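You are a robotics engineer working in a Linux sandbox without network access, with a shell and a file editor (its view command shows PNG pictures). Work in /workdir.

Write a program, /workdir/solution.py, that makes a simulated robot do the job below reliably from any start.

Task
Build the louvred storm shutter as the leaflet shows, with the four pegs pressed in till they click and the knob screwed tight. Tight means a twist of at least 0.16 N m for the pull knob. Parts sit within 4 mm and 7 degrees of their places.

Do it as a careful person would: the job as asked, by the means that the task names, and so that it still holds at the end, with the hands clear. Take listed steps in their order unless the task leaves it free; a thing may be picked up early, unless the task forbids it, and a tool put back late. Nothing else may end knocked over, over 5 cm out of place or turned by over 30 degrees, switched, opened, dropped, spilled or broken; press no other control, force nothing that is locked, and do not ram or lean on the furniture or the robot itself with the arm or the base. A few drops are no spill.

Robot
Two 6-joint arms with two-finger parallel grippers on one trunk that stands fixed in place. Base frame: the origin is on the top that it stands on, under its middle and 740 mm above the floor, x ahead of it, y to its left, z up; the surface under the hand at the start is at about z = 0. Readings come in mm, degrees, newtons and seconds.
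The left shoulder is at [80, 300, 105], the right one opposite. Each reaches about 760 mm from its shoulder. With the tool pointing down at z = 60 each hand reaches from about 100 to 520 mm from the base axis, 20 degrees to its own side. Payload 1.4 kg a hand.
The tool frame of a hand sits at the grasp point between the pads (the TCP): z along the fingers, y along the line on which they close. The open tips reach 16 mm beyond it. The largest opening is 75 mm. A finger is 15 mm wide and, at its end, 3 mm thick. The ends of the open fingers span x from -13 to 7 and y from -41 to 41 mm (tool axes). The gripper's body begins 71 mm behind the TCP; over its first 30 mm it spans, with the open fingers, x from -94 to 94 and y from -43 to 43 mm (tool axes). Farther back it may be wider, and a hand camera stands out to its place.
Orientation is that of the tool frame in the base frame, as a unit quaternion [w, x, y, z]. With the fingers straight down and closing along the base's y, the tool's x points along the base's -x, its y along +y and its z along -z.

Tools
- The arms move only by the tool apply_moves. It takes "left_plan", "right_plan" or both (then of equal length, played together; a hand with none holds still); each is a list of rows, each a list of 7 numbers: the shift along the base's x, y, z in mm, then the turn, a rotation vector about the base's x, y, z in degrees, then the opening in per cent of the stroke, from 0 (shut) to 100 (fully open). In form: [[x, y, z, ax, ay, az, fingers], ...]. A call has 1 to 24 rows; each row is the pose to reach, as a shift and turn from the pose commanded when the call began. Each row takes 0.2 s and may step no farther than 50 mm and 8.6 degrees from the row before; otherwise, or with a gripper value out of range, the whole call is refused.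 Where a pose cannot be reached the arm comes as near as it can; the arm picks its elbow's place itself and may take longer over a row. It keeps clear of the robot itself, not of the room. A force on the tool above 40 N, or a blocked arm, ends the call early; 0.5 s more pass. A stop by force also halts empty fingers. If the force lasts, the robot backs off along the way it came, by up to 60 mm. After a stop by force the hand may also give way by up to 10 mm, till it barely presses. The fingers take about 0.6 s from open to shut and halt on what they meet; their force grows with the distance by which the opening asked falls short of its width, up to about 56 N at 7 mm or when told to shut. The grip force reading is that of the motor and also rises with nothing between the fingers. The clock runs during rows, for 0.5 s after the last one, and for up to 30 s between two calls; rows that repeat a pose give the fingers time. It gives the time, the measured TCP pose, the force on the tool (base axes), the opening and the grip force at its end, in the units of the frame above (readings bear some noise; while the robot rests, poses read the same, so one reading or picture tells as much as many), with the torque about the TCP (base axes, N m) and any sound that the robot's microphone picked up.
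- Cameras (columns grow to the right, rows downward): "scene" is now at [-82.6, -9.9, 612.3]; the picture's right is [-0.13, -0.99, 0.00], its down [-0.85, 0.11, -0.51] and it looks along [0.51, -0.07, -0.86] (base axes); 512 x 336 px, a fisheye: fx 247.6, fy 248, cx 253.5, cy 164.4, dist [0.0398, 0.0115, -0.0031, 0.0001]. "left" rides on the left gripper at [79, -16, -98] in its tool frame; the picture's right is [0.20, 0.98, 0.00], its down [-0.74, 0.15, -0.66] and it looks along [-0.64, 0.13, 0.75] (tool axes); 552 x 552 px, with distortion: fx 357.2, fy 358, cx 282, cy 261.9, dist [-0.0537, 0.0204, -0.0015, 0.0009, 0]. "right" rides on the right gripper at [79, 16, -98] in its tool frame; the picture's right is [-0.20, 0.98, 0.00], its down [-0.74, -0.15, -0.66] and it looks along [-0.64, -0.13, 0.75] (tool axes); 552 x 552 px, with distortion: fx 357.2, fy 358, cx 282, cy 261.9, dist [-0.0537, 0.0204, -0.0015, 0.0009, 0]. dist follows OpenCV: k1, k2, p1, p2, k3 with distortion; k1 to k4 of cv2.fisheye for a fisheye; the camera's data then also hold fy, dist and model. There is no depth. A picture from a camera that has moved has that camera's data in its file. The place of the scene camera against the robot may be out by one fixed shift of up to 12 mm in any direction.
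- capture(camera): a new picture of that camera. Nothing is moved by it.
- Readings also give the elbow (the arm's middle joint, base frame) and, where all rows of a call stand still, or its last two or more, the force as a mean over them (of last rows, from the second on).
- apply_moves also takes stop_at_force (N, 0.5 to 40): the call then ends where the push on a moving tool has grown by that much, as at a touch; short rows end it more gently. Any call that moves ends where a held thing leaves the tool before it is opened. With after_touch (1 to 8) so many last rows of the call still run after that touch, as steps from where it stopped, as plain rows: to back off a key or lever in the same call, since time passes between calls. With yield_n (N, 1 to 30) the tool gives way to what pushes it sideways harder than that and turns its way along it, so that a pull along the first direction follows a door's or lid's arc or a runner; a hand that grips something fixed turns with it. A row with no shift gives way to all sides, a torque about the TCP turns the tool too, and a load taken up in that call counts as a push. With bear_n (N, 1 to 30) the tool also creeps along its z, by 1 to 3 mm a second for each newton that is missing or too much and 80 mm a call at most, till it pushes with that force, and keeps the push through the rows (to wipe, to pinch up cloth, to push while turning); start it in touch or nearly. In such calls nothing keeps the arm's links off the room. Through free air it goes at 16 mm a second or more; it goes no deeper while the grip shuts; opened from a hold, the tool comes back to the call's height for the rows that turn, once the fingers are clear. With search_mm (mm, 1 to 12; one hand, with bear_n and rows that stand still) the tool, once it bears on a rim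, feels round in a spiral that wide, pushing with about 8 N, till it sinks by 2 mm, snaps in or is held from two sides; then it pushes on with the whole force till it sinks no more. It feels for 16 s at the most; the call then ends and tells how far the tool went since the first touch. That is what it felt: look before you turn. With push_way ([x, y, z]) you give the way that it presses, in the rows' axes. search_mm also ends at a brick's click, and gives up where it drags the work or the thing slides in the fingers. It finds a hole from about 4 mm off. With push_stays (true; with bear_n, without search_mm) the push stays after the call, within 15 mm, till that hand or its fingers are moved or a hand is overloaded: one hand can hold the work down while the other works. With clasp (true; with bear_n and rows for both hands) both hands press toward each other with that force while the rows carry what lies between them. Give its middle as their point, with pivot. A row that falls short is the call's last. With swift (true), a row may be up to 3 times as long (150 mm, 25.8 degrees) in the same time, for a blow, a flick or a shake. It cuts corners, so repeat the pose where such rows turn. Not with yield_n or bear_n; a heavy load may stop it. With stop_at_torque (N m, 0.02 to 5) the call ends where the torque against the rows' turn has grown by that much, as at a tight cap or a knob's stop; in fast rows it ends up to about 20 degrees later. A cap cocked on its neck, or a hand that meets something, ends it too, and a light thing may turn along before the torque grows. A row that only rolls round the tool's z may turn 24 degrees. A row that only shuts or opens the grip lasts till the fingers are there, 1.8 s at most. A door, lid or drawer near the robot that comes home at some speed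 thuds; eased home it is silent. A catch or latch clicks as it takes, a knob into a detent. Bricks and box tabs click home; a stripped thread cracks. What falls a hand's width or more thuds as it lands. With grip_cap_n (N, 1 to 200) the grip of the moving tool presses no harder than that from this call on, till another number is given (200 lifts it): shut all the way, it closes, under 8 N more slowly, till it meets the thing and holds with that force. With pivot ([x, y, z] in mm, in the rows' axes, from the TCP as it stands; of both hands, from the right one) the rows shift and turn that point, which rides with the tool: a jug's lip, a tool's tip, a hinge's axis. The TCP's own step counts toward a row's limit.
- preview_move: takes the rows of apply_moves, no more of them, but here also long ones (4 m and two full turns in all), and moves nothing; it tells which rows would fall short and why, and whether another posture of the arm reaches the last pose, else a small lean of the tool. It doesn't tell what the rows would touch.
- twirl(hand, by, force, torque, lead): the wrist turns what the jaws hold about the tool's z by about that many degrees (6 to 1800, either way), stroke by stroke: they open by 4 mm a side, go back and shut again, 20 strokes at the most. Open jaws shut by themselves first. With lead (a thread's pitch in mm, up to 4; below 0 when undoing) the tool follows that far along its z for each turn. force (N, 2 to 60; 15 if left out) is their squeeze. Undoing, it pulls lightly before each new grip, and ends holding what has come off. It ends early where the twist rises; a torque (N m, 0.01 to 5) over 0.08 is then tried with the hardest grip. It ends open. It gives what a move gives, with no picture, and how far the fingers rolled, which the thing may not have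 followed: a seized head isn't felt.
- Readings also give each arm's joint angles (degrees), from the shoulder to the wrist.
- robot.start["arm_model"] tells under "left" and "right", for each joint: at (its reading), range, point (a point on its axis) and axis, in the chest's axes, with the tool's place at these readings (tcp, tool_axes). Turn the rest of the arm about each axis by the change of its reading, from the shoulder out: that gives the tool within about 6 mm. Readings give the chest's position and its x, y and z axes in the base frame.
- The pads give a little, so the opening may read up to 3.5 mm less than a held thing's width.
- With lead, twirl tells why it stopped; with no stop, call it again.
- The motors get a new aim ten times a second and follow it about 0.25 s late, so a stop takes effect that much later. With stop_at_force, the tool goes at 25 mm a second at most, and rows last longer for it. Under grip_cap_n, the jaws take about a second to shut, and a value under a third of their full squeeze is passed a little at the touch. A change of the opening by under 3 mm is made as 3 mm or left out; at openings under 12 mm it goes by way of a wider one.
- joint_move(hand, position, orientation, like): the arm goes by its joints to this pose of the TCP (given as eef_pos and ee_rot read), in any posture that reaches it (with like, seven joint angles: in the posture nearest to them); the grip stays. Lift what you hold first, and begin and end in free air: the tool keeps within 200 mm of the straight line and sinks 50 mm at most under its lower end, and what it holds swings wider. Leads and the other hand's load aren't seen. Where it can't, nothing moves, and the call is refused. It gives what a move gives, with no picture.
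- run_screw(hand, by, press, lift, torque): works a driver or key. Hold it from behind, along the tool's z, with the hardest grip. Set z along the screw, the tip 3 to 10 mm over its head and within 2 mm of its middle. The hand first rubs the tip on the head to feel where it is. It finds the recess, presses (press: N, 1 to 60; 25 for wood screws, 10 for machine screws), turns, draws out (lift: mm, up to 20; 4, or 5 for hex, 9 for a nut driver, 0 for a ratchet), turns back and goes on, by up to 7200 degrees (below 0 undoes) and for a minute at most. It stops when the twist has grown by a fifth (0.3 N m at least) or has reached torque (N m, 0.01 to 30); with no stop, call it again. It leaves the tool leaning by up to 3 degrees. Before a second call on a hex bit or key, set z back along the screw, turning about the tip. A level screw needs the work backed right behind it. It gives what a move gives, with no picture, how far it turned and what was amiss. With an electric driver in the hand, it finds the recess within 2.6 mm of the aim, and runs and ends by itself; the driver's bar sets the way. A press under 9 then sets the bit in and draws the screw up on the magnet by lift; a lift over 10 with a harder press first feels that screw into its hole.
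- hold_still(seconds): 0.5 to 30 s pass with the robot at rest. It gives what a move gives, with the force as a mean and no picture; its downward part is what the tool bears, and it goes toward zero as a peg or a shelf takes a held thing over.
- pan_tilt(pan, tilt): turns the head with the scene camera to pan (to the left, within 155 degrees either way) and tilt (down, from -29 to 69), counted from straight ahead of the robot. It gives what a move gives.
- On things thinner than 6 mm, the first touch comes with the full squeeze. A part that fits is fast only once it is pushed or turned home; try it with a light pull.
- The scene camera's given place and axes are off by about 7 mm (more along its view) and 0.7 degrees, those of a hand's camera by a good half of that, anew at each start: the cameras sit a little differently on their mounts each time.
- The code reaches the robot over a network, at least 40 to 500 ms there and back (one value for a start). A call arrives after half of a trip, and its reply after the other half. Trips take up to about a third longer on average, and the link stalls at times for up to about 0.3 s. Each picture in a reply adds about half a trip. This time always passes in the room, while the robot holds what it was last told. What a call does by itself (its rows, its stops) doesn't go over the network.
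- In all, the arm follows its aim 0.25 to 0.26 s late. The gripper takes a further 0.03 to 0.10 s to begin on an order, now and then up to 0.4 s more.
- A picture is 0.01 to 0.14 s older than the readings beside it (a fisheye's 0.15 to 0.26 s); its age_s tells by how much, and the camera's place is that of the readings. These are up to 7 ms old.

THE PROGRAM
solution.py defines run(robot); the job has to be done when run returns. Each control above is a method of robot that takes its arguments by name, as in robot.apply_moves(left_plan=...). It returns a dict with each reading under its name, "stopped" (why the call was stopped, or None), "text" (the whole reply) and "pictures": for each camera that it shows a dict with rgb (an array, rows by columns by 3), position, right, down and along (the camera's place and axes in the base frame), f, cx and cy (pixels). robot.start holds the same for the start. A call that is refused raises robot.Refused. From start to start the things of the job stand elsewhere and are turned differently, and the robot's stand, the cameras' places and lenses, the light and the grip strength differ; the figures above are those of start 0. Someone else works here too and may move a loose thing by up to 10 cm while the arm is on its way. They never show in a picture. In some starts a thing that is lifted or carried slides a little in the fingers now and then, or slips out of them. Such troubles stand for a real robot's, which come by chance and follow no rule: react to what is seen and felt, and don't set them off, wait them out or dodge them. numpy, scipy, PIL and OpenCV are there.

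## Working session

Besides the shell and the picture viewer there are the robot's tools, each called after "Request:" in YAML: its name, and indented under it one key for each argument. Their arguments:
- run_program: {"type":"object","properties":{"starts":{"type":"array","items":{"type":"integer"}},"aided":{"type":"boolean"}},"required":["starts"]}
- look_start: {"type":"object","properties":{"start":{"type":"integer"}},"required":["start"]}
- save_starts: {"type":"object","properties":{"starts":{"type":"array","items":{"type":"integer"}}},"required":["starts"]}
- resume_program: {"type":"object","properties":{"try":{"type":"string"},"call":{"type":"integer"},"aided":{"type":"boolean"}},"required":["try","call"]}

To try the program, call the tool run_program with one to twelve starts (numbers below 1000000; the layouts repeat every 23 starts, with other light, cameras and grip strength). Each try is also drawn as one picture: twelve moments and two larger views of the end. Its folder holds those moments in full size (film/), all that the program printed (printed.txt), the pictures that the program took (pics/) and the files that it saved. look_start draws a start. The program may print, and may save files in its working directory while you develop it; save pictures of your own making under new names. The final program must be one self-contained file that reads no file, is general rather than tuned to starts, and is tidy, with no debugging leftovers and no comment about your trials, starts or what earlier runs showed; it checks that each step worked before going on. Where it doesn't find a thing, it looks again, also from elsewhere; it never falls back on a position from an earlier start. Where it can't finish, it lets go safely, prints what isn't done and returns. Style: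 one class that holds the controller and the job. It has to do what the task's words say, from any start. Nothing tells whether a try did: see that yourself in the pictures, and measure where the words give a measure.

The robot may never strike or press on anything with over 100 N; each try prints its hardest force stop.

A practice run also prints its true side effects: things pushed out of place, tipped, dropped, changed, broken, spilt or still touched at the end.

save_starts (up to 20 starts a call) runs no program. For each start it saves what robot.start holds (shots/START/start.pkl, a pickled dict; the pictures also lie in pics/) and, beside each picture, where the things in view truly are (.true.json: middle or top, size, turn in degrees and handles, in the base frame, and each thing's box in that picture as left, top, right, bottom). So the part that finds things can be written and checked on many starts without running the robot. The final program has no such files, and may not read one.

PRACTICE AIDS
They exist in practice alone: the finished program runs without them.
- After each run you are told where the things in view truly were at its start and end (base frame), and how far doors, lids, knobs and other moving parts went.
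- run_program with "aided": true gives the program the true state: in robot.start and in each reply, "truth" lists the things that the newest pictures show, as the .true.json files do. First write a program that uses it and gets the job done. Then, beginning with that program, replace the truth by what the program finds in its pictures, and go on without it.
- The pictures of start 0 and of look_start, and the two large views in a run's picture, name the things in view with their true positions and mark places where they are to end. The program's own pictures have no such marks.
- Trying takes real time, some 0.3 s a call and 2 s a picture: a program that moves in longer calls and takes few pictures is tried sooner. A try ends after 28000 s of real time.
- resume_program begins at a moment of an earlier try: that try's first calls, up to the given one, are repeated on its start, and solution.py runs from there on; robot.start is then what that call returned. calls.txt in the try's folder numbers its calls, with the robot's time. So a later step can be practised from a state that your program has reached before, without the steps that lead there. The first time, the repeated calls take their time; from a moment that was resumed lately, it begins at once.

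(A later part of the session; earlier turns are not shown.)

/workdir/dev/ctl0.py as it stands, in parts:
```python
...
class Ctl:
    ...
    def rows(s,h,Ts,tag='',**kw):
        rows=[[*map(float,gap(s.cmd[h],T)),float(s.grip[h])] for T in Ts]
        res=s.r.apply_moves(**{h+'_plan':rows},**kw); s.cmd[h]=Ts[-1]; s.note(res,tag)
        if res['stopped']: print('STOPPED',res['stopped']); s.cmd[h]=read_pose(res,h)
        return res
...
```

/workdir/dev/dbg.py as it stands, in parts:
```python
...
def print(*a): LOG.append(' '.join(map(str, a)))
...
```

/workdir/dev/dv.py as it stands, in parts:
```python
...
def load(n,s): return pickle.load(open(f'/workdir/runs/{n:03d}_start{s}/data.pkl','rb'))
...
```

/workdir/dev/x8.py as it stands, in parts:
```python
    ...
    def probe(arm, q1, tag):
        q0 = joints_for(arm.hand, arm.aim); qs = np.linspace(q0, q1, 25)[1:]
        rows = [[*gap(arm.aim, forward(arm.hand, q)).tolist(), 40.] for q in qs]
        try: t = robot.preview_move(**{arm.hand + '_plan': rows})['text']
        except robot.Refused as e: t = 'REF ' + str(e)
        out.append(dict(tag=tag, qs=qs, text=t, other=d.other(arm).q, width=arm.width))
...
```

Request:
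run_program:
  starts: [13]

```text
start 13: the program ran to its end; ended at 48 s after 136 calls; force stops 0; side effects: none; picture: runs/033_start13/film.png
truly, at the start (base frame, mm): louvre slat middle [237.0, 293.0, 29.0], turned -89.0 degrees; louvre slat middle [237.0, 262.0, 29.0], turned -89.0 degrees; louvre slat middle [238.0, 231.0, 29.0], turned -89.0 degrees; louvre slat middle [239.0, 200.0, 29.0], turned -89.0 degrees; louvre slat middle [239.0, 169.0, 29.0], turned -89.0 degrees; louvre slat middle [240.0, 138.0, 29.0], turned -89.0 degrees; louvre slat middle [240.0, 107.0, 29.0], turned -89.0 degrees; cover strip middle [291.0, -418.0, 20.0], turned -4.0 degrees; cover strip middle [310.0, -675.0, 6.0], turned 17.0 degrees; shutter peg middle [80.0, -427.0, 8.0], turned 153.0 degrees; shutter peg middle [489.0, -188.0, 8.0], turned -23.0 degrees; shutter peg middle [506.0, -298.0, 8.0], turned 54.0 degrees; pull knob middle [473.0, -363.0, 14.0], turned -109.0 degrees; shutter frame middle [313.0, -160.0, 30.0], turned -90.0 degrees; slat holder middle [239.0, 200.0, 11.0], turned -89.0 degrees; bead rest middle [289.0, -445.0, 7.0], turned -94.0 degrees
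truly, at the end (base frame, mm): louvre slat middle [237.0, 293.0, 29.0], turned -89.0 degrees; louvre slat middle [237.0, 262.0, 29.0], turned -89.0 degrees; louvre slat middle [238.0, 231.0, 29.0], turned -89.0 degrees; louvre slat middle [239.0, 200.0, 29.0], turned -89.0 degrees; louvre slat middle [239.0, 169.0, 29.0], turned -89.0 degrees; louvre slat middle [240.0, 138.0, 29.0], turned -89.0 degrees; louvre slat middle [240.0, 107.0, 29.0], turned -89.0 degrees; cover strip middle [291.0, -418.0, 20.0], turned -4.0 degrees; cover strip middle [310.0, -675.0, 6.0], turned 17.0 degrees; shutter peg middle [622.0, -477.0, 8.0], turned -133.0 degrees; shutter peg middle [80.0, -427.0, 8.0], turned 153.0 degrees; shutter peg middle [489.0, -188.0, 8.0], turned -23.0 degrees; shutter peg middle [506.0, -298.0, 8.0], turned 54.0 degrees; pull knob middle [473.0, -363.0, 14.0], turned -109.0 degrees; shutter frame middle [313.0, -160.0, 30.0], turned -90.0 degrees; bead rest middle [289.0, -445.0, 7.0], turned -94.0 degrees
END t 28.3
```

```bash
cd /workdir/dev; cat > t29.py <<'E'
from off import *
import re
D=pickle.load(open('/workdir/runs/033_start13/probe.pkl','rb')); rows={}
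for az,z,p,sd,roll,Ts,t in D:
    m=re.search(r'\(row (\d+): (.*?); short by ([\d.]+) mm and ([\d.]+)',t)
    rows.setdefault((az,z,p,sd),[]).append('   -  ' if not m else '%4d%s '%(290-10*int(m[1])+float(m[3]),'b' if 'body' in m[2] else 'j' if 'joint' in m[2] else '?') if int(m[1])>4 else ' row%s%s'%(m[1],m[2][-4]))
for k,v in rows.items(): print('%4d %3d %4d %3d'%k,''.join(v))
E
python t29.py
```

```text
   0  15    0   0  138b  126b  116b  157b  165b  109b  117b  130b  138b 
   0  15   20   0  115b  106b   95b  120b  125b   57b   93b  107b  115b 
   0  15   40   0  row4d row4d row4d row4d row4d row4d row4d row4d row4d
   0  15  -20   0  154b  128b  130b  191b  199b  154b  124b  134b  149b 
   0  15    0  30  row4d 130b  122b   99b  157b  143b   99b  116b  131b 
  90  15    0   0  row4d row4d row4b row4b row4b row4b row4b 249b  row4b
  90  15   20   0  row4b row4b row4b row4b row4b row4b row4b row4b row4b
 -90  15    0   0  172b  170b  158b  158b  165b  128b  159b  170b  row4d
 -90  15   20   0  156b  153b  145b  120b  125b  121b  146b  153b  row4d
 -90  15   40   0  row4d row4d row4d row4d row4d row4d row4d row4d row4d
 -90  15  -20   0  200b  192b  178b  192b  198b  154b  179b  194b  row4d
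 -90  15    0  30  row4d 167b  163b  137b  156b  144b  146b  167b  row4d
   0  70    0   0  134b  124b  117b  129b  136b   87b  116b  125b  134b 
   0  70   20   0  114b  106b  101b   82b   99b   78b  101b  107b  114b 
```

```bash
cd /workdir/dev; wc -l p*.py dbg.py; cat p1_geom.py p2_vision.py
```

```text
   203 p1_geom.py
   257 p2_old.py
   280 p2_vision.py
   134 p3_things.py
   182 p4_arm.py
   236 p5_motion.py
   331 p6_seeing.py
   224 p7_job.py
   328 p8_build.py
   122 dbg.py
  2297 total
"""Builds the louvred storm shutter: seven slats, two cover strips, four pegs and the pull knob."""
import itertools
import math

import cv2
import numpy as np
from scipy.sparse.csgraph import dijkstra
from scipy.spatial import ConvexHull
from scipy.spatial.distance import cdist
from scipy.spatial.transform import Rotation

# ---------------------------------------------------------------- poses (4 x 4; mm and degrees)

X, Y, Z = np.eye(3)


def unit(v):
    return np.asarray(v, float) / np.linalg.norm(v)


def turn(rotvec):
    T = np.eye(4)
    T[:3, :3] = cv2.Rodrigues(np.radians(np.asarray(rotvec, float)))[0]
    return T


def shift(v):
    T = np.eye(4)
    T[:3, 3] = v
    return T


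def fan(axis, angles):
    return np.array([turn(axis * degrees) for degrees in angles])


def combined(*factors):
    """All products of one pose out of each factor."""
    T = np.eye(4)[None]
    for factor in factors:
        T = (T[:, None] @ np.reshape(factor, (-1, 4, 4))).reshape(-1, 4, 4)
    return T


def cross(a, b):
    return a[..., [1, 2, 0]] * b[..., [2, 0, 1]] - a[..., [2, 0, 1]] * b[..., [1, 2, 0]]


def pose_of(position, x, z):
    """The pose with this z axis whose x axis lies nearest to the given x."""
    z = unit(z)
    y = unit(cross(z, np.asarray(x, float)))
    T = shift(position)
    T[:3, :3] = np.column_stack([cross(y, z), y, z])
    return T


def inverse(T):
    I = np.eye(4)
    I[:3, :3] = T[:3, :3].T
    I[:3, 3] = -T[:3, :3].T @ T[:3, 3]
    return I


def apply(T, points):
    return np.asarray(points, float) @ T[:3, :3].T + T[:3, 3]


def nudged(T, step):
    """T shifted by step[:3] and turned about its origin by step[3:], both in the outer axes."""
    N = T.copy()
    N[:3, :3] = turn(step[3:])[:3, :3] @ T[:3, :3]
    N[:3, 3] += step[:3]
    return N


def gap(T, goal):
    """The step that nudges T onto goal."""
    rotvec = Rotation.from_matrix(goal[:3, :3] @ T[:3, :3].T).as_rotvec(degrees=True)
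    return np.concatenate([goal[:3, 3] - T[:3, 3], rotvec])


def carried(offset):
    """Turns a step about one point into the same step about the point that lies offset from it."""
    A = np.eye(6)
    A[:3, 3:] = np.radians(cross(np.eye(3), offset)).T
    return A


def spread(T, mm, degrees):
    """The covariance of a step, from its spreads along and about the axes of T."""
    R = np.kron(np.eye(2), T[:3, :3])
    return R @ np.diag(np.concatenate([np.broadcast_to(mm, 3), np.broadcast_to(degrees, 3)]) ** 2.0) @ R.T


def length(v):
    return float(np.linalg.norm(v))


def angle(a, b):
    return math.degrees(math.acos(max(-1.0, min(1.0, float(unit(a) @ unit(b))))))


def heading(v):
    return math.degrees(math.atan2(v[1], v[0]))


# ---------------------------------------------------------------- the arms

HANDS = ("left", "right")
SIDE = {"left": 1.0, "right": -1.0}
LIMITS = np.array([[-148, 173], [-88, 118], [2, 175], [-88, 88], [2, 178], [-118, 118]], float)
UPPER_ARM, FOREARM, WRIST_LINK, SHOULDER_OUT, ELBOW_STRAIGHT = 264.0, 252.25, 74.0, 20.0, 13.76
WRIST_IN_TOOL = np.array([-44.0, 0.0, -166.3])
DOWN = turn([0, 180, 0])
RAISED = np.array([0, -26, 74, 14, 90, 0.0])


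def arm_base(hand):
    return np.array([60.0, 300.0 * SIDE[hand], 105.0])


def arm_chain(hand, q):
    """For six joint angles: the tool's pose, a point on each joint's axis, and the axes."""
    s = SIDE[hand]
    azimuth = math.radians(-s * q[0])
    out = np.array([math.cos(azimuth), math.sin(azimuth), 0.0])
    across = np.array([-out[1], out[0], 0.0])

    def rising(degrees):
        return out * math.cos(math.radians(degrees)) + Z * math.sin(math.radians(degrees))

    pitch = 90 - q[1] - q[2] - q[3]
    shoulder = arm_base(hand) + SHOULDER_OUT * out
    elbow = shoulder + UPPER_ARM * rising(90 - q[1])
    wrist = elbow + FOREARM * rising(90 + ELBOW_STRAIGHT - q[1] - q[2])
    centre = wrist + WRIST_LINK * rising(pitch)
    swing = rising(pitch + 90)
    T = np.eye(4)
    T[:3, :3] = np.column_stack([-swing, across, rising(pitch)])
    T = turn(swing * s * (q[4] - 90)) @ T @ turn(Z * -s * q[5])
    T[:3, 3] = centre - T[:3, :3] @ WRIST_IN_TOOL
    points = np.array([arm_base(hand), shoulder, elbow, wrist, centre, centre])
    return T, points, np.array([-s * Z, across, across, across, s * swing, -s * T[:3, 2]])


def forward(hand, q):
    return arm_chain(hand, q)[0]


def jacobian(hand, q):
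    """The tool's step (see gap) for one degree of each joint."""
    T, points, axes = arm_chain(hand, q)
    return np.vstack([np.radians(cross(axes, T[:3, 3] - points)).T, axes.T])


def joints_for(hand, T):
    """The joint angles for a tool pose, or for each of an array of them; NaN beyond the arm's length."""
    s = SIDE[hand]
    wx, wy, wz = np.moveaxis(T[..., :3, :3] @ WRIST_IN_TOOL + T[..., :3, 3] - arm_base(hand), -1, 0)
    azimuth = np.arctan2(wy, wx)
    ahead, left, up = (np.moveaxis(T[..., row, :3], -1, 0) for row in range(3))
    out, across = ahead * np.cos(azimuth) + left * np.sin(azimuth), left * np.cos(azimuth) - ahead * np.sin(azimuth)
    pitch = np.arctan2(up[2], out[2])
    pitch = pitch - 2 * np.pi * (pitch > np.pi / 2)
    swing = up * np.cos(pitch) - out * np.sin(pitch)
    x = np.hypot(wx, wy) - SHOULDER_OUT - WRIST_LINK * np.cos(pitch)
    z = wz - WRIST_LINK * np.sin(pitch)
    cosine = (x * x + z * z - UPPER_ARM ** 2 - FOREARM ** 2) / (2 * UPPER_ARM * FOREARM)
    bend = np.arccos(np.where(np.abs(cosine) > 1, np.nan, cosine))
    rise = np.arctan2(z, x) + np.arctan2(FOREARM * np.sin(bend), UPPER_ARM + FOREARM * cosine)
    q = np.stack([-s * azimuth, -rise, bend, rise - bend - pitch, s * np.arcsin(np.clip(across[2], -1, 1)),
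                  -s * np.arctan2(swing[1], -swing[0])], -1)
    return np.degrees(q) + [0, 90, ELBOW_STRAIGHT, -ELBOW_STRAIGHT, 90, 0]


def joint_room(q):
    """Degrees to the nearest joint limit, or to an arm so straight or so folded that it is hard to steer."""
    leans = np.radians(np.cumsum(q[..., 1:4], -1) - [0, ELBOW_STRAIGHT, 0])
    wrist_out = SHOULDER_OUT + np.sin(leans) @ [UPPER_ARM, FOREARM, WRIST_LINK]
    room = np.minimum(q - LIMITS[:, 0], LIMITS[:, 1] - q).min(-1)
    return np.fmax(np.minimum(room, np.minimum((q[..., 2] - 24) / 2, (wrist_out - 45) / 3)), -90.0)


def cheapest_path(costs, checked_cost, patience):
    """The nodes that lead from node 0 to node 1, or None; each edge's cost is checked only when it is needed."""
    known = set()
    for _ in range(patience):
        before = dijkstra(costs, indices=0, return_predecessors=True)[1]
        if before[1] < 0:
            break
        path = [1]
        while path[0]:
            path.insert(0, int(before[path[0]]))
        fresh = [edge for edge in zip(path, path[1:]) if edge not in known]
        if not fresh:
            return path
        for edge in fresh:
            known.add(edge)
            costs[edge] = checked_cost(*edge)
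            if costs[edge] == math.inf:
                break
    return None


# ---------------------------------------------------------------- shapes and their fit to pictures

def box(x, y, z):
    return np.array(list(itertools.product(x, y, z)), float)


def prism(outline, x):
    return np.array([[a, y, z] for a in x for y, z in outline], float)


def lathe(profile, centre=(0, 0), sides=20):
    """The corners of a body turned about z; profile lists (radius, z)."""
    a = np.linspace(0, 2 * np.pi, sides, endpoint=False)
    grow = 2 / (1 + math.cos(math.pi / sides))
    return np.array([[centre[0] + r * grow * math.cos(t), centre[1] + r * grow * math.sin(t), z]
                     for r, z in profile for t in a])


class Shape:
    """A rigid thing of one colour: convex solids, their edges as points, and the rims of its holes."""

    def __init__(self, colour, solids, step=3.0, holes=(), enough=25):
        self.colour, self.solids, self.corners, self.enough = colour, solids, np.vstack(solids), enough
        self.radius = np.linalg.norm(self.corners, axis=1).max()
        self.boxes = np.array([[corners.min(0), corners.max(0)] for corners in solids])
        faces, samples = [], []
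        for corners in solids:
            hull = ConvexHull(corners)
            faces.append(np.unique(hull.equations.round(5), axis=0))
            for i, j in itertools.product(range(len(hull.simplices)), range(3)):
                k = hull.neighbors[i, j]
                n1, n2 = hull.equations[i, :3], hull.equations[k, :3]
                if k > i and n1 @ n2 < 0.999:
                    a, b = corners[np.delete(hull.simplices[i], j)]
                    count = max(1, round(length(b - a) / step))
                    samples += [[a + (b - a) * (n + 0.5) / count, unit(b - a), n1, n2] for n in range(count)]
        most = max(map(len, faces))
        self.planes = np.array([np.vstack([f] + [f[:1]] * (most - len(f))) for f in faces], np.float32)
        rims = []
        for centre, radius, up in holes:
            for t in np.linspace(0, 2 * np.pi, 16, endpoint=False):
                out = np.array([math.cos(t), math.sin(t), 0.0])
                rims.append([centre + radius * out, cross(Z, out), up * Z, -out])
        self.points, self.tangents, self.left, self.right = np.array(samples + rims).transpose(1, 0, 2)
        self.rim = np.arange(len(self.points)) >= len(samples)

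    def hit(self, T, origin, rays, margin=0.0):
        """For each ray: how far it goes till it meets the shape at pose T, and the normal there."""
        normals = self.planes[..., :3] @ T[:3, :3].T.astype(np.float32)
        outside = (self.planes[..., :3] @ apply(inverse(T), origin) + self.planes[..., 3] - margin).astype(np.float32)
        slope = np.einsum("sfk,mk->sfm", normals, rays.astype(np.float32), optimize=True)
        slope[np.abs(slope) < 1e-7] = 1e-7
        reach = -outside[..., None] / slope
        entry = np.where(slope < 0, reach, -np.inf)
        near, far = entry.max(1), np.where(slope > 0, reach, np.inf).min(1)
        near[(near > far) | (near < 0)] = np.inf
        solid, each = near.argmin(0), np.arange(len(rays))
        return near[solid, each], normals[solid, entry[solid, :, each].argmax(1)]

    def footprint(self, T, cell):
        """A filter for maps seen from above that answers to the shape at T, and to nothing round it."""
        half = int(np.linalg.norm(apply(T, self.corners)[:, :2], axis=1).max() / cell) + 8
        inside = np.zeros((2 * half + 1, 2 * half + 1), np.uint8)
        for solid in self.solids:
            outline = np.round((apply(T, solid)[:, 1::-1] / cell + half) * 16).astype(np.int32)
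            cv2.fillConvexPoly(inside, cv2.convexHull(outline), 1, shift=4)
        ring = cv2.dilate(inside, np.ones((13, 13))) - cv2.dilate(inside, np.ones((7, 7)))
        return (inside / inside.sum() - ring / ring.sum()).astype(np.float32)


class Picture:
    """A camera's picture, balanced by the bench's colour, with the camera's lens and pose."""

    def __init__(self, data, pose, balance=None):
        self.pose, self.fisheye = pose, data["model"] == "fisheye"
        self.K = np.array([[data["f"], 0, data["cx"]], [0, data["fy"], data["cy"]], [0, 0, 1.0]])
        self.dist = np.asarray(data["dist"], float)
        self.rgb = cv2.GaussianBlur(data["rgb"].astype(np.float32), (0, 0), 0.6)
        self.size = np.array(self.rgb.shape[1::-1])
        log = np.log(self.rgb + 4)
        red, blue = log[..., 0] - log[..., 1], log[..., 2] - log[..., 1]
        if balance is None:
            bench = (red > 0.15) & (red < 0.55) & (blue < -0.25) & (blue > -0.75)
            balance = (0, 0, 4.7)
            if bench.any():
                balance = np.median(red[bench]) - 0.3, np.median(blue[bench]) + 0.39, np.median(log[bench, 1])
        self.balance = balance
        self.red, self.blue, self.light = red - balance[0], blue - balance[1], log[..., 1]
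        self.masks = {}

    def mask(self, colour):
        """How surely each pixel has this colour, from 0 to 1."""
        if colour not in self.masks:
            def over(value, threshold, width):
                return np.clip((value - threshold) / width + 0.5, 0, 1)
            red, blue = self.red, self.blue
            if colour == "teal":
                mask = over(-red, 0.36, 0.3)
            elif colour == "yellow":
                mask = over(-blue, 0.72, 0.25)
            elif colour == "brown":
                shaded = over(self.balance[2] - self.light, 1.0, 0.3) * over(red, 0.3, 0.12) * over(blue, -0.75, 0.2)
                mask = np.maximum(over(red + 0.77 * blue, 0.075, 0.09) * over(red, 0.14, 0.1), shaded)
            elif colour == "wood":
                mask = over(-np.abs(red - 0.27), -0.17, 0.06) * over(-np.abs(blue + 0.4), -0.16, 0.06)
            elif colour == "pale":
                wood = self.mask("wood")
                usual = cv2.blur(self.light * wood, (101, 101)) / (cv2.blur(wood, (101, 101)) + 1e-4)
                mask = over(self.light - usual - 2 * (red - 0.3), 0.22, 0.35) * wood
            elif colour == "bright":
                mask = self.mask("white") * over(self.light - cv2.blur(self.light, (9, 9)), 0.1, 0.25)
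            elif colour == "white":
                mask = over(blue, -0.27, 0.14) * over(red, -0.16, 0.15) * over(-red, -0.2, 0.12)
            else:
                mask = over(-self.light, -4.55, 0.3) * over(blue, -0.3, 0.15) * over(red, -0.25, 0.15)
            self.masks[colour] = mask.astype(np.float32)
        return self.masks[colour]

    def project(self, points):
        """Pixels of points given in the base frame; far outside the picture for what it cannot show."""
        p = apply(inverse(self.pose), points)
        ahead = np.maximum(p[..., 2], 1e-3)
        x, y = p[..., 0] / ahead, p[..., 1] / ahead
        r2, k = x * x + y * y + 1e-12, self.dist
        if self.fisheye:
            t = np.arctan(np.sqrt(r2))
            scale = t * (1 + k[0] * t ** 2 + k[1] * t ** 4 + k[2] * t ** 6 + k[3] * t ** 8) / np.sqrt(r2)
            x, y = x * scale, y * scale
        else:
            r2 = np.minimum(r2, 2.0)
            scale = 1 + k[0] * r2 + k[1] * r2 ** 2 + k[4] * r2 ** 3
            near = r2 < 2.0
            x, y = (x * scale + near * (2 * k[2] * x * y + k[3] * (r2 + 2 * x * x)),
                    y * scale + near * (2 * k[3] * x * y + k[2] * (r2 + 2 * y * y)))
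        return np.stack([self.K[0, 0] * x + self.K[0, 2], self.K[1, 1] * y + self.K[1, 2]], -1)

    def rays(self, pixels):
        undistort = cv2.fisheye.undistortPoints if self.fisheye else cv2.undistortPoints
        flat = undistort(np.asarray(pixels, float).reshape(-1, 1, 2), self.K, self.dist)[:, 0]
        rays = np.column_stack([flat, np.ones(len(flat))]) @ self.pose[:3, :3].T
        return rays / np.linalg.norm(rays, axis=1, keepdims=True)

    def on_level(self, pixels, z):
        """Where the sight lines of these pixels meet the height z."""
        rays, eye = self.rays(pixels), self.pose[:3, 3]
        return eye + rays * ((z - eye[2]) / np.minimum(rays[:, 2], -0.02))[:, None]

    def shows(self, pixels, border=3):
        return ((pixels >= border) & (pixels <= self.size - 1 - border)).all(-1)

    def sample(self, image, pixels):
        pixels = np.clip(pixels, -9, 9999).astype(np.float32)
        return cv2.remap(image, pixels[..., 0], pixels[..., 1], cv2.INTER_LINEAR, borderMode=cv2.BORDER_REPLICATE)

    def hidden(self, points, others, slack=1.0, margin=0.0):
        """Which points lie behind one of the others, a list of (shape, pose), grown by the margin."""
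        eye = self.pose[:3, 3]
        depth = np.linalg.norm(points - eye, axis=1)
        covered = np.zeros(len(points), bool)
        for shape, T in others if len(points) else ():
            covered |= shape.hit(T, eye, (points - eye) / depth[:, None], margin)[0] < depth - slack
        return covered

    def edges(self, shape, T, others):
        """The edge points of the shape at T that can be seen: their indices and sides.

        The side is 1 or -1 for a point of the outline (which way the shape lies), and 0 for a crease.
        """
        eye = self.pose[:3, 3]
        points = apply(T, shape.points)
        depth = np.linalg.norm(points - eye, axis=1)
        sight = (points - eye) / depth[:, None]
        own = sight @ T[:3, :3]
        facing1, facing2 = (own * shape.left).sum(1), (own * shape.right).sum(1)
        sharp = (shape.left * shape.right).sum(1) < 0.6
        wanted = np.where(shape.rim, facing1 < -0.25, (facing1 * facing2 < 0) | (sharp & (facing1 < 0)))
        across = cross(sight, shape.tangents @ T[:3, :3].T)
        spread = np.linalg.norm(across, axis=1)
        index = np.flatnonzero(wanted & (spread > 0.15) & self.shows(self.project(points)))
        if not len(index):
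            return index, index
        depth, points = depth[index], points[index]
        probes = sight[index] + np.array([-2.2, -0.4, 0.4, 2.2])[:, None, None] * (
            across[index] / spread[index, None] / self.K[0, 0])
        far, normal = shape.hit(T, eye, probes.reshape(-1, 3))
        far, normal = far.reshape(4, -1), normal.reshape(4, -1, 3)
        met = np.isfinite(far)
        seen = (far[1:3] > depth - 2.5).any(0) & (far[1:3] > depth - 6).all(0) & met[1:3].any(0)
        outline = (met[0] == met[1]) & (met[2] == met[3]) & (met[1] != met[2])
        far = np.minimum(far, 1e5)
        crease = met.all(0) & ((normal[1] * normal[2]).sum(1) < 0.7) & (
            (normal[0] * normal[1]).sum(1) > 0.9) & ((normal[2] * normal[3]).sum(1) > 0.9)
        seen &= outline | (crease & (shape.colour != "dark")) | shape.rim[index]
        for other, U in others:
            near = other.hit(U, eye, probes[[0, 3]].reshape(-1, 3))[0].reshape(2, -1)
            seen &= (near > depth - 1.5).all(0)
            if other.colour == shape.colour:
                outline &= np.isinf(near).all(0)
        side = np.where(outline, np.where(met[2], 1, -1), 0)
        return index[seen], side[seen]

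    def seek_edges(self, colour, pixels, across, side, reach):
        """Looks along each normal for the edge; gives its offset in pixels and how clear it is."""
        pitch = 0.5 if reach < 8 else 1.0
        wing = round(2 / pitch)
        offsets = np.arange(-round(reach / pitch) - wing - 1, round(reach / pitch) + wing + 2) * pitch
        line = pixels[:, None] + offsets[:, None] * across[:, None]
        along = across[:, None, ::-1] * [1, -1]
        rgb = sum(self.sample(self.rgb, line + along * k) for k in (-1.2, 0, 1.2)) / 3
        member = sum(self.sample(self.mask(colour), line + along * k) for k in (-1.2, 0, 1.2)) / 3
        slope = np.linalg.norm(rgb[:, wing + 1:1 - wing] - rgb[:, wing - 1:-wing - 1], axis=2) / (2 * pitch)
        before, after = member[:, :-2 * wing], member[:, 2 * wing:]
        belongs = np.where(side[:, None] == 0, 0.7 * np.maximum(before, after), side[:, None] * (after - before))
        if reach < 6 and colour == "white":
            belongs = np.maximum(belongs, 0.4 * np.minimum(before, after))
        peak = (slope[:, 1:-1] >= slope[:, :-2]) & (slope[:, 1:-1] > slope[:, 2:])
        offsets = offsets[wing + 1:-wing - 1]
        clear = (np.maximum(belongs, 0) * slope ** 2 / (slope ** 2 + 30))[:, 1:-1] * peak
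        clear *= self.shows(line[:, wing + 1:-wing - 1], 1)
        best, each = (clear * np.exp(-0.5 * (offsets / reach) ** 2)).argmax(1), np.arange(len(pixels))
        a, b, c = (slope[each, best + k] for k in range(3))
        between = np.clip(0.5 * (a - c) / np.minimum(a - 2 * b + c, -1e-6), -0.5, 0.5)
        return offsets[best] + between * pitch, clear[each, best]

    def normals(self, points, tangents):
        """Pixels of edge points and the edges' normals in the picture."""
        pixels = self.project(points)
        run = self.project(points + 0.2 * tangents) - pixels
        run /= np.linalg.norm(run, axis=1, keepdims=True) + 1e-9
        return pixels, run[:, ::-1] * [-1, 1]

    def fit(self, shape, guess, doubt, others=(), reach=12.0, start=None):
        """Moves the shape onto the picture's edges; doubt is the covariance of the guess (see spread)."""
        T, trust = guess if start is None else start, np.linalg.inv(doubt)
        result = Fit(guess, np.zeros((6, 6)), np.zeros(1, bool), np.zeros(1, bool))
        reaches = [reach * 0.6 ** n for n in range(9) if reach * 0.6 ** n > 3] + [3.0, 2.0]
        seen_at = None
        for reach in reaches:
            if seen_at is None or np.abs(self.project(apply(T, shape.points[index])) - seen_at).max() > 2:
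                index, side = self.edges(shape, T, others)
                if len(index) < 6:
                    return result
                seen_at = self.project(apply(T, shape.points[index]))
            use = (side != 0) | (reach < 6) | ((side != 0).sum() < 12)
            local, tangents = shape.points[index[use]], shape.tangents[index[use]] @ T[:3, :3].T
            pixels, across = self.normals(apply(T, local), tangents)
            offset, clear = self.seek_edges(shape.colour, pixels, across, side[use], reach)
            found = pixels + across * offset[:, None]
            for scale in (0.5, 0.3, 0.2):
                points = apply(T, local)
                pixels = self.project(points)
                miss = ((found - pixels) * across).sum(1)
                rate = np.column_stack([((self.project(points + 0.1 * e) - pixels) * across).sum(1) * 10
                                        for e in np.eye(3)])
                J = np.hstack([rate, np.radians(cross(points - T[:3, 3], rate))])
                sigma = max(0.5, reach * scale)
                weight = clear * (clear > 0.12) / (1 + (miss / sigma) ** 2) ** 2 / sigma ** 2
                weight /= 2 + len(miss) / 60
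                evidence = J.T @ (J * weight[:, None])
                T = nudged(T, np.linalg.solve(evidence + trust, J.T @ (weight * miss) + trust @ gap(T, guess)))
        good = (clear > 0.12) & (np.abs(miss) < 1.2)
        result = Fit(T, evidence, good, np.abs(shape.tangents[index[use], 0]) < 0.7)
        result.marks = pixels, found, good, index[use], across
        return result


class Fit:
    """A fitted pose, the inverse covariance that the picture lends it, and the edge points that agree.

    ends is their share among the edges that cross the shape's x axis, and so place a long part lengthwise.
    """

    def __init__(self, pose, evidence, good, crosswise):
        self.pose, self.evidence, self.count, self.share = pose, evidence, good.sum(), good.mean()
        self.ends = good[crosswise].sum() / max(crosswise.sum(), 8)

    def worth(self):
        return self.count * self.share
```

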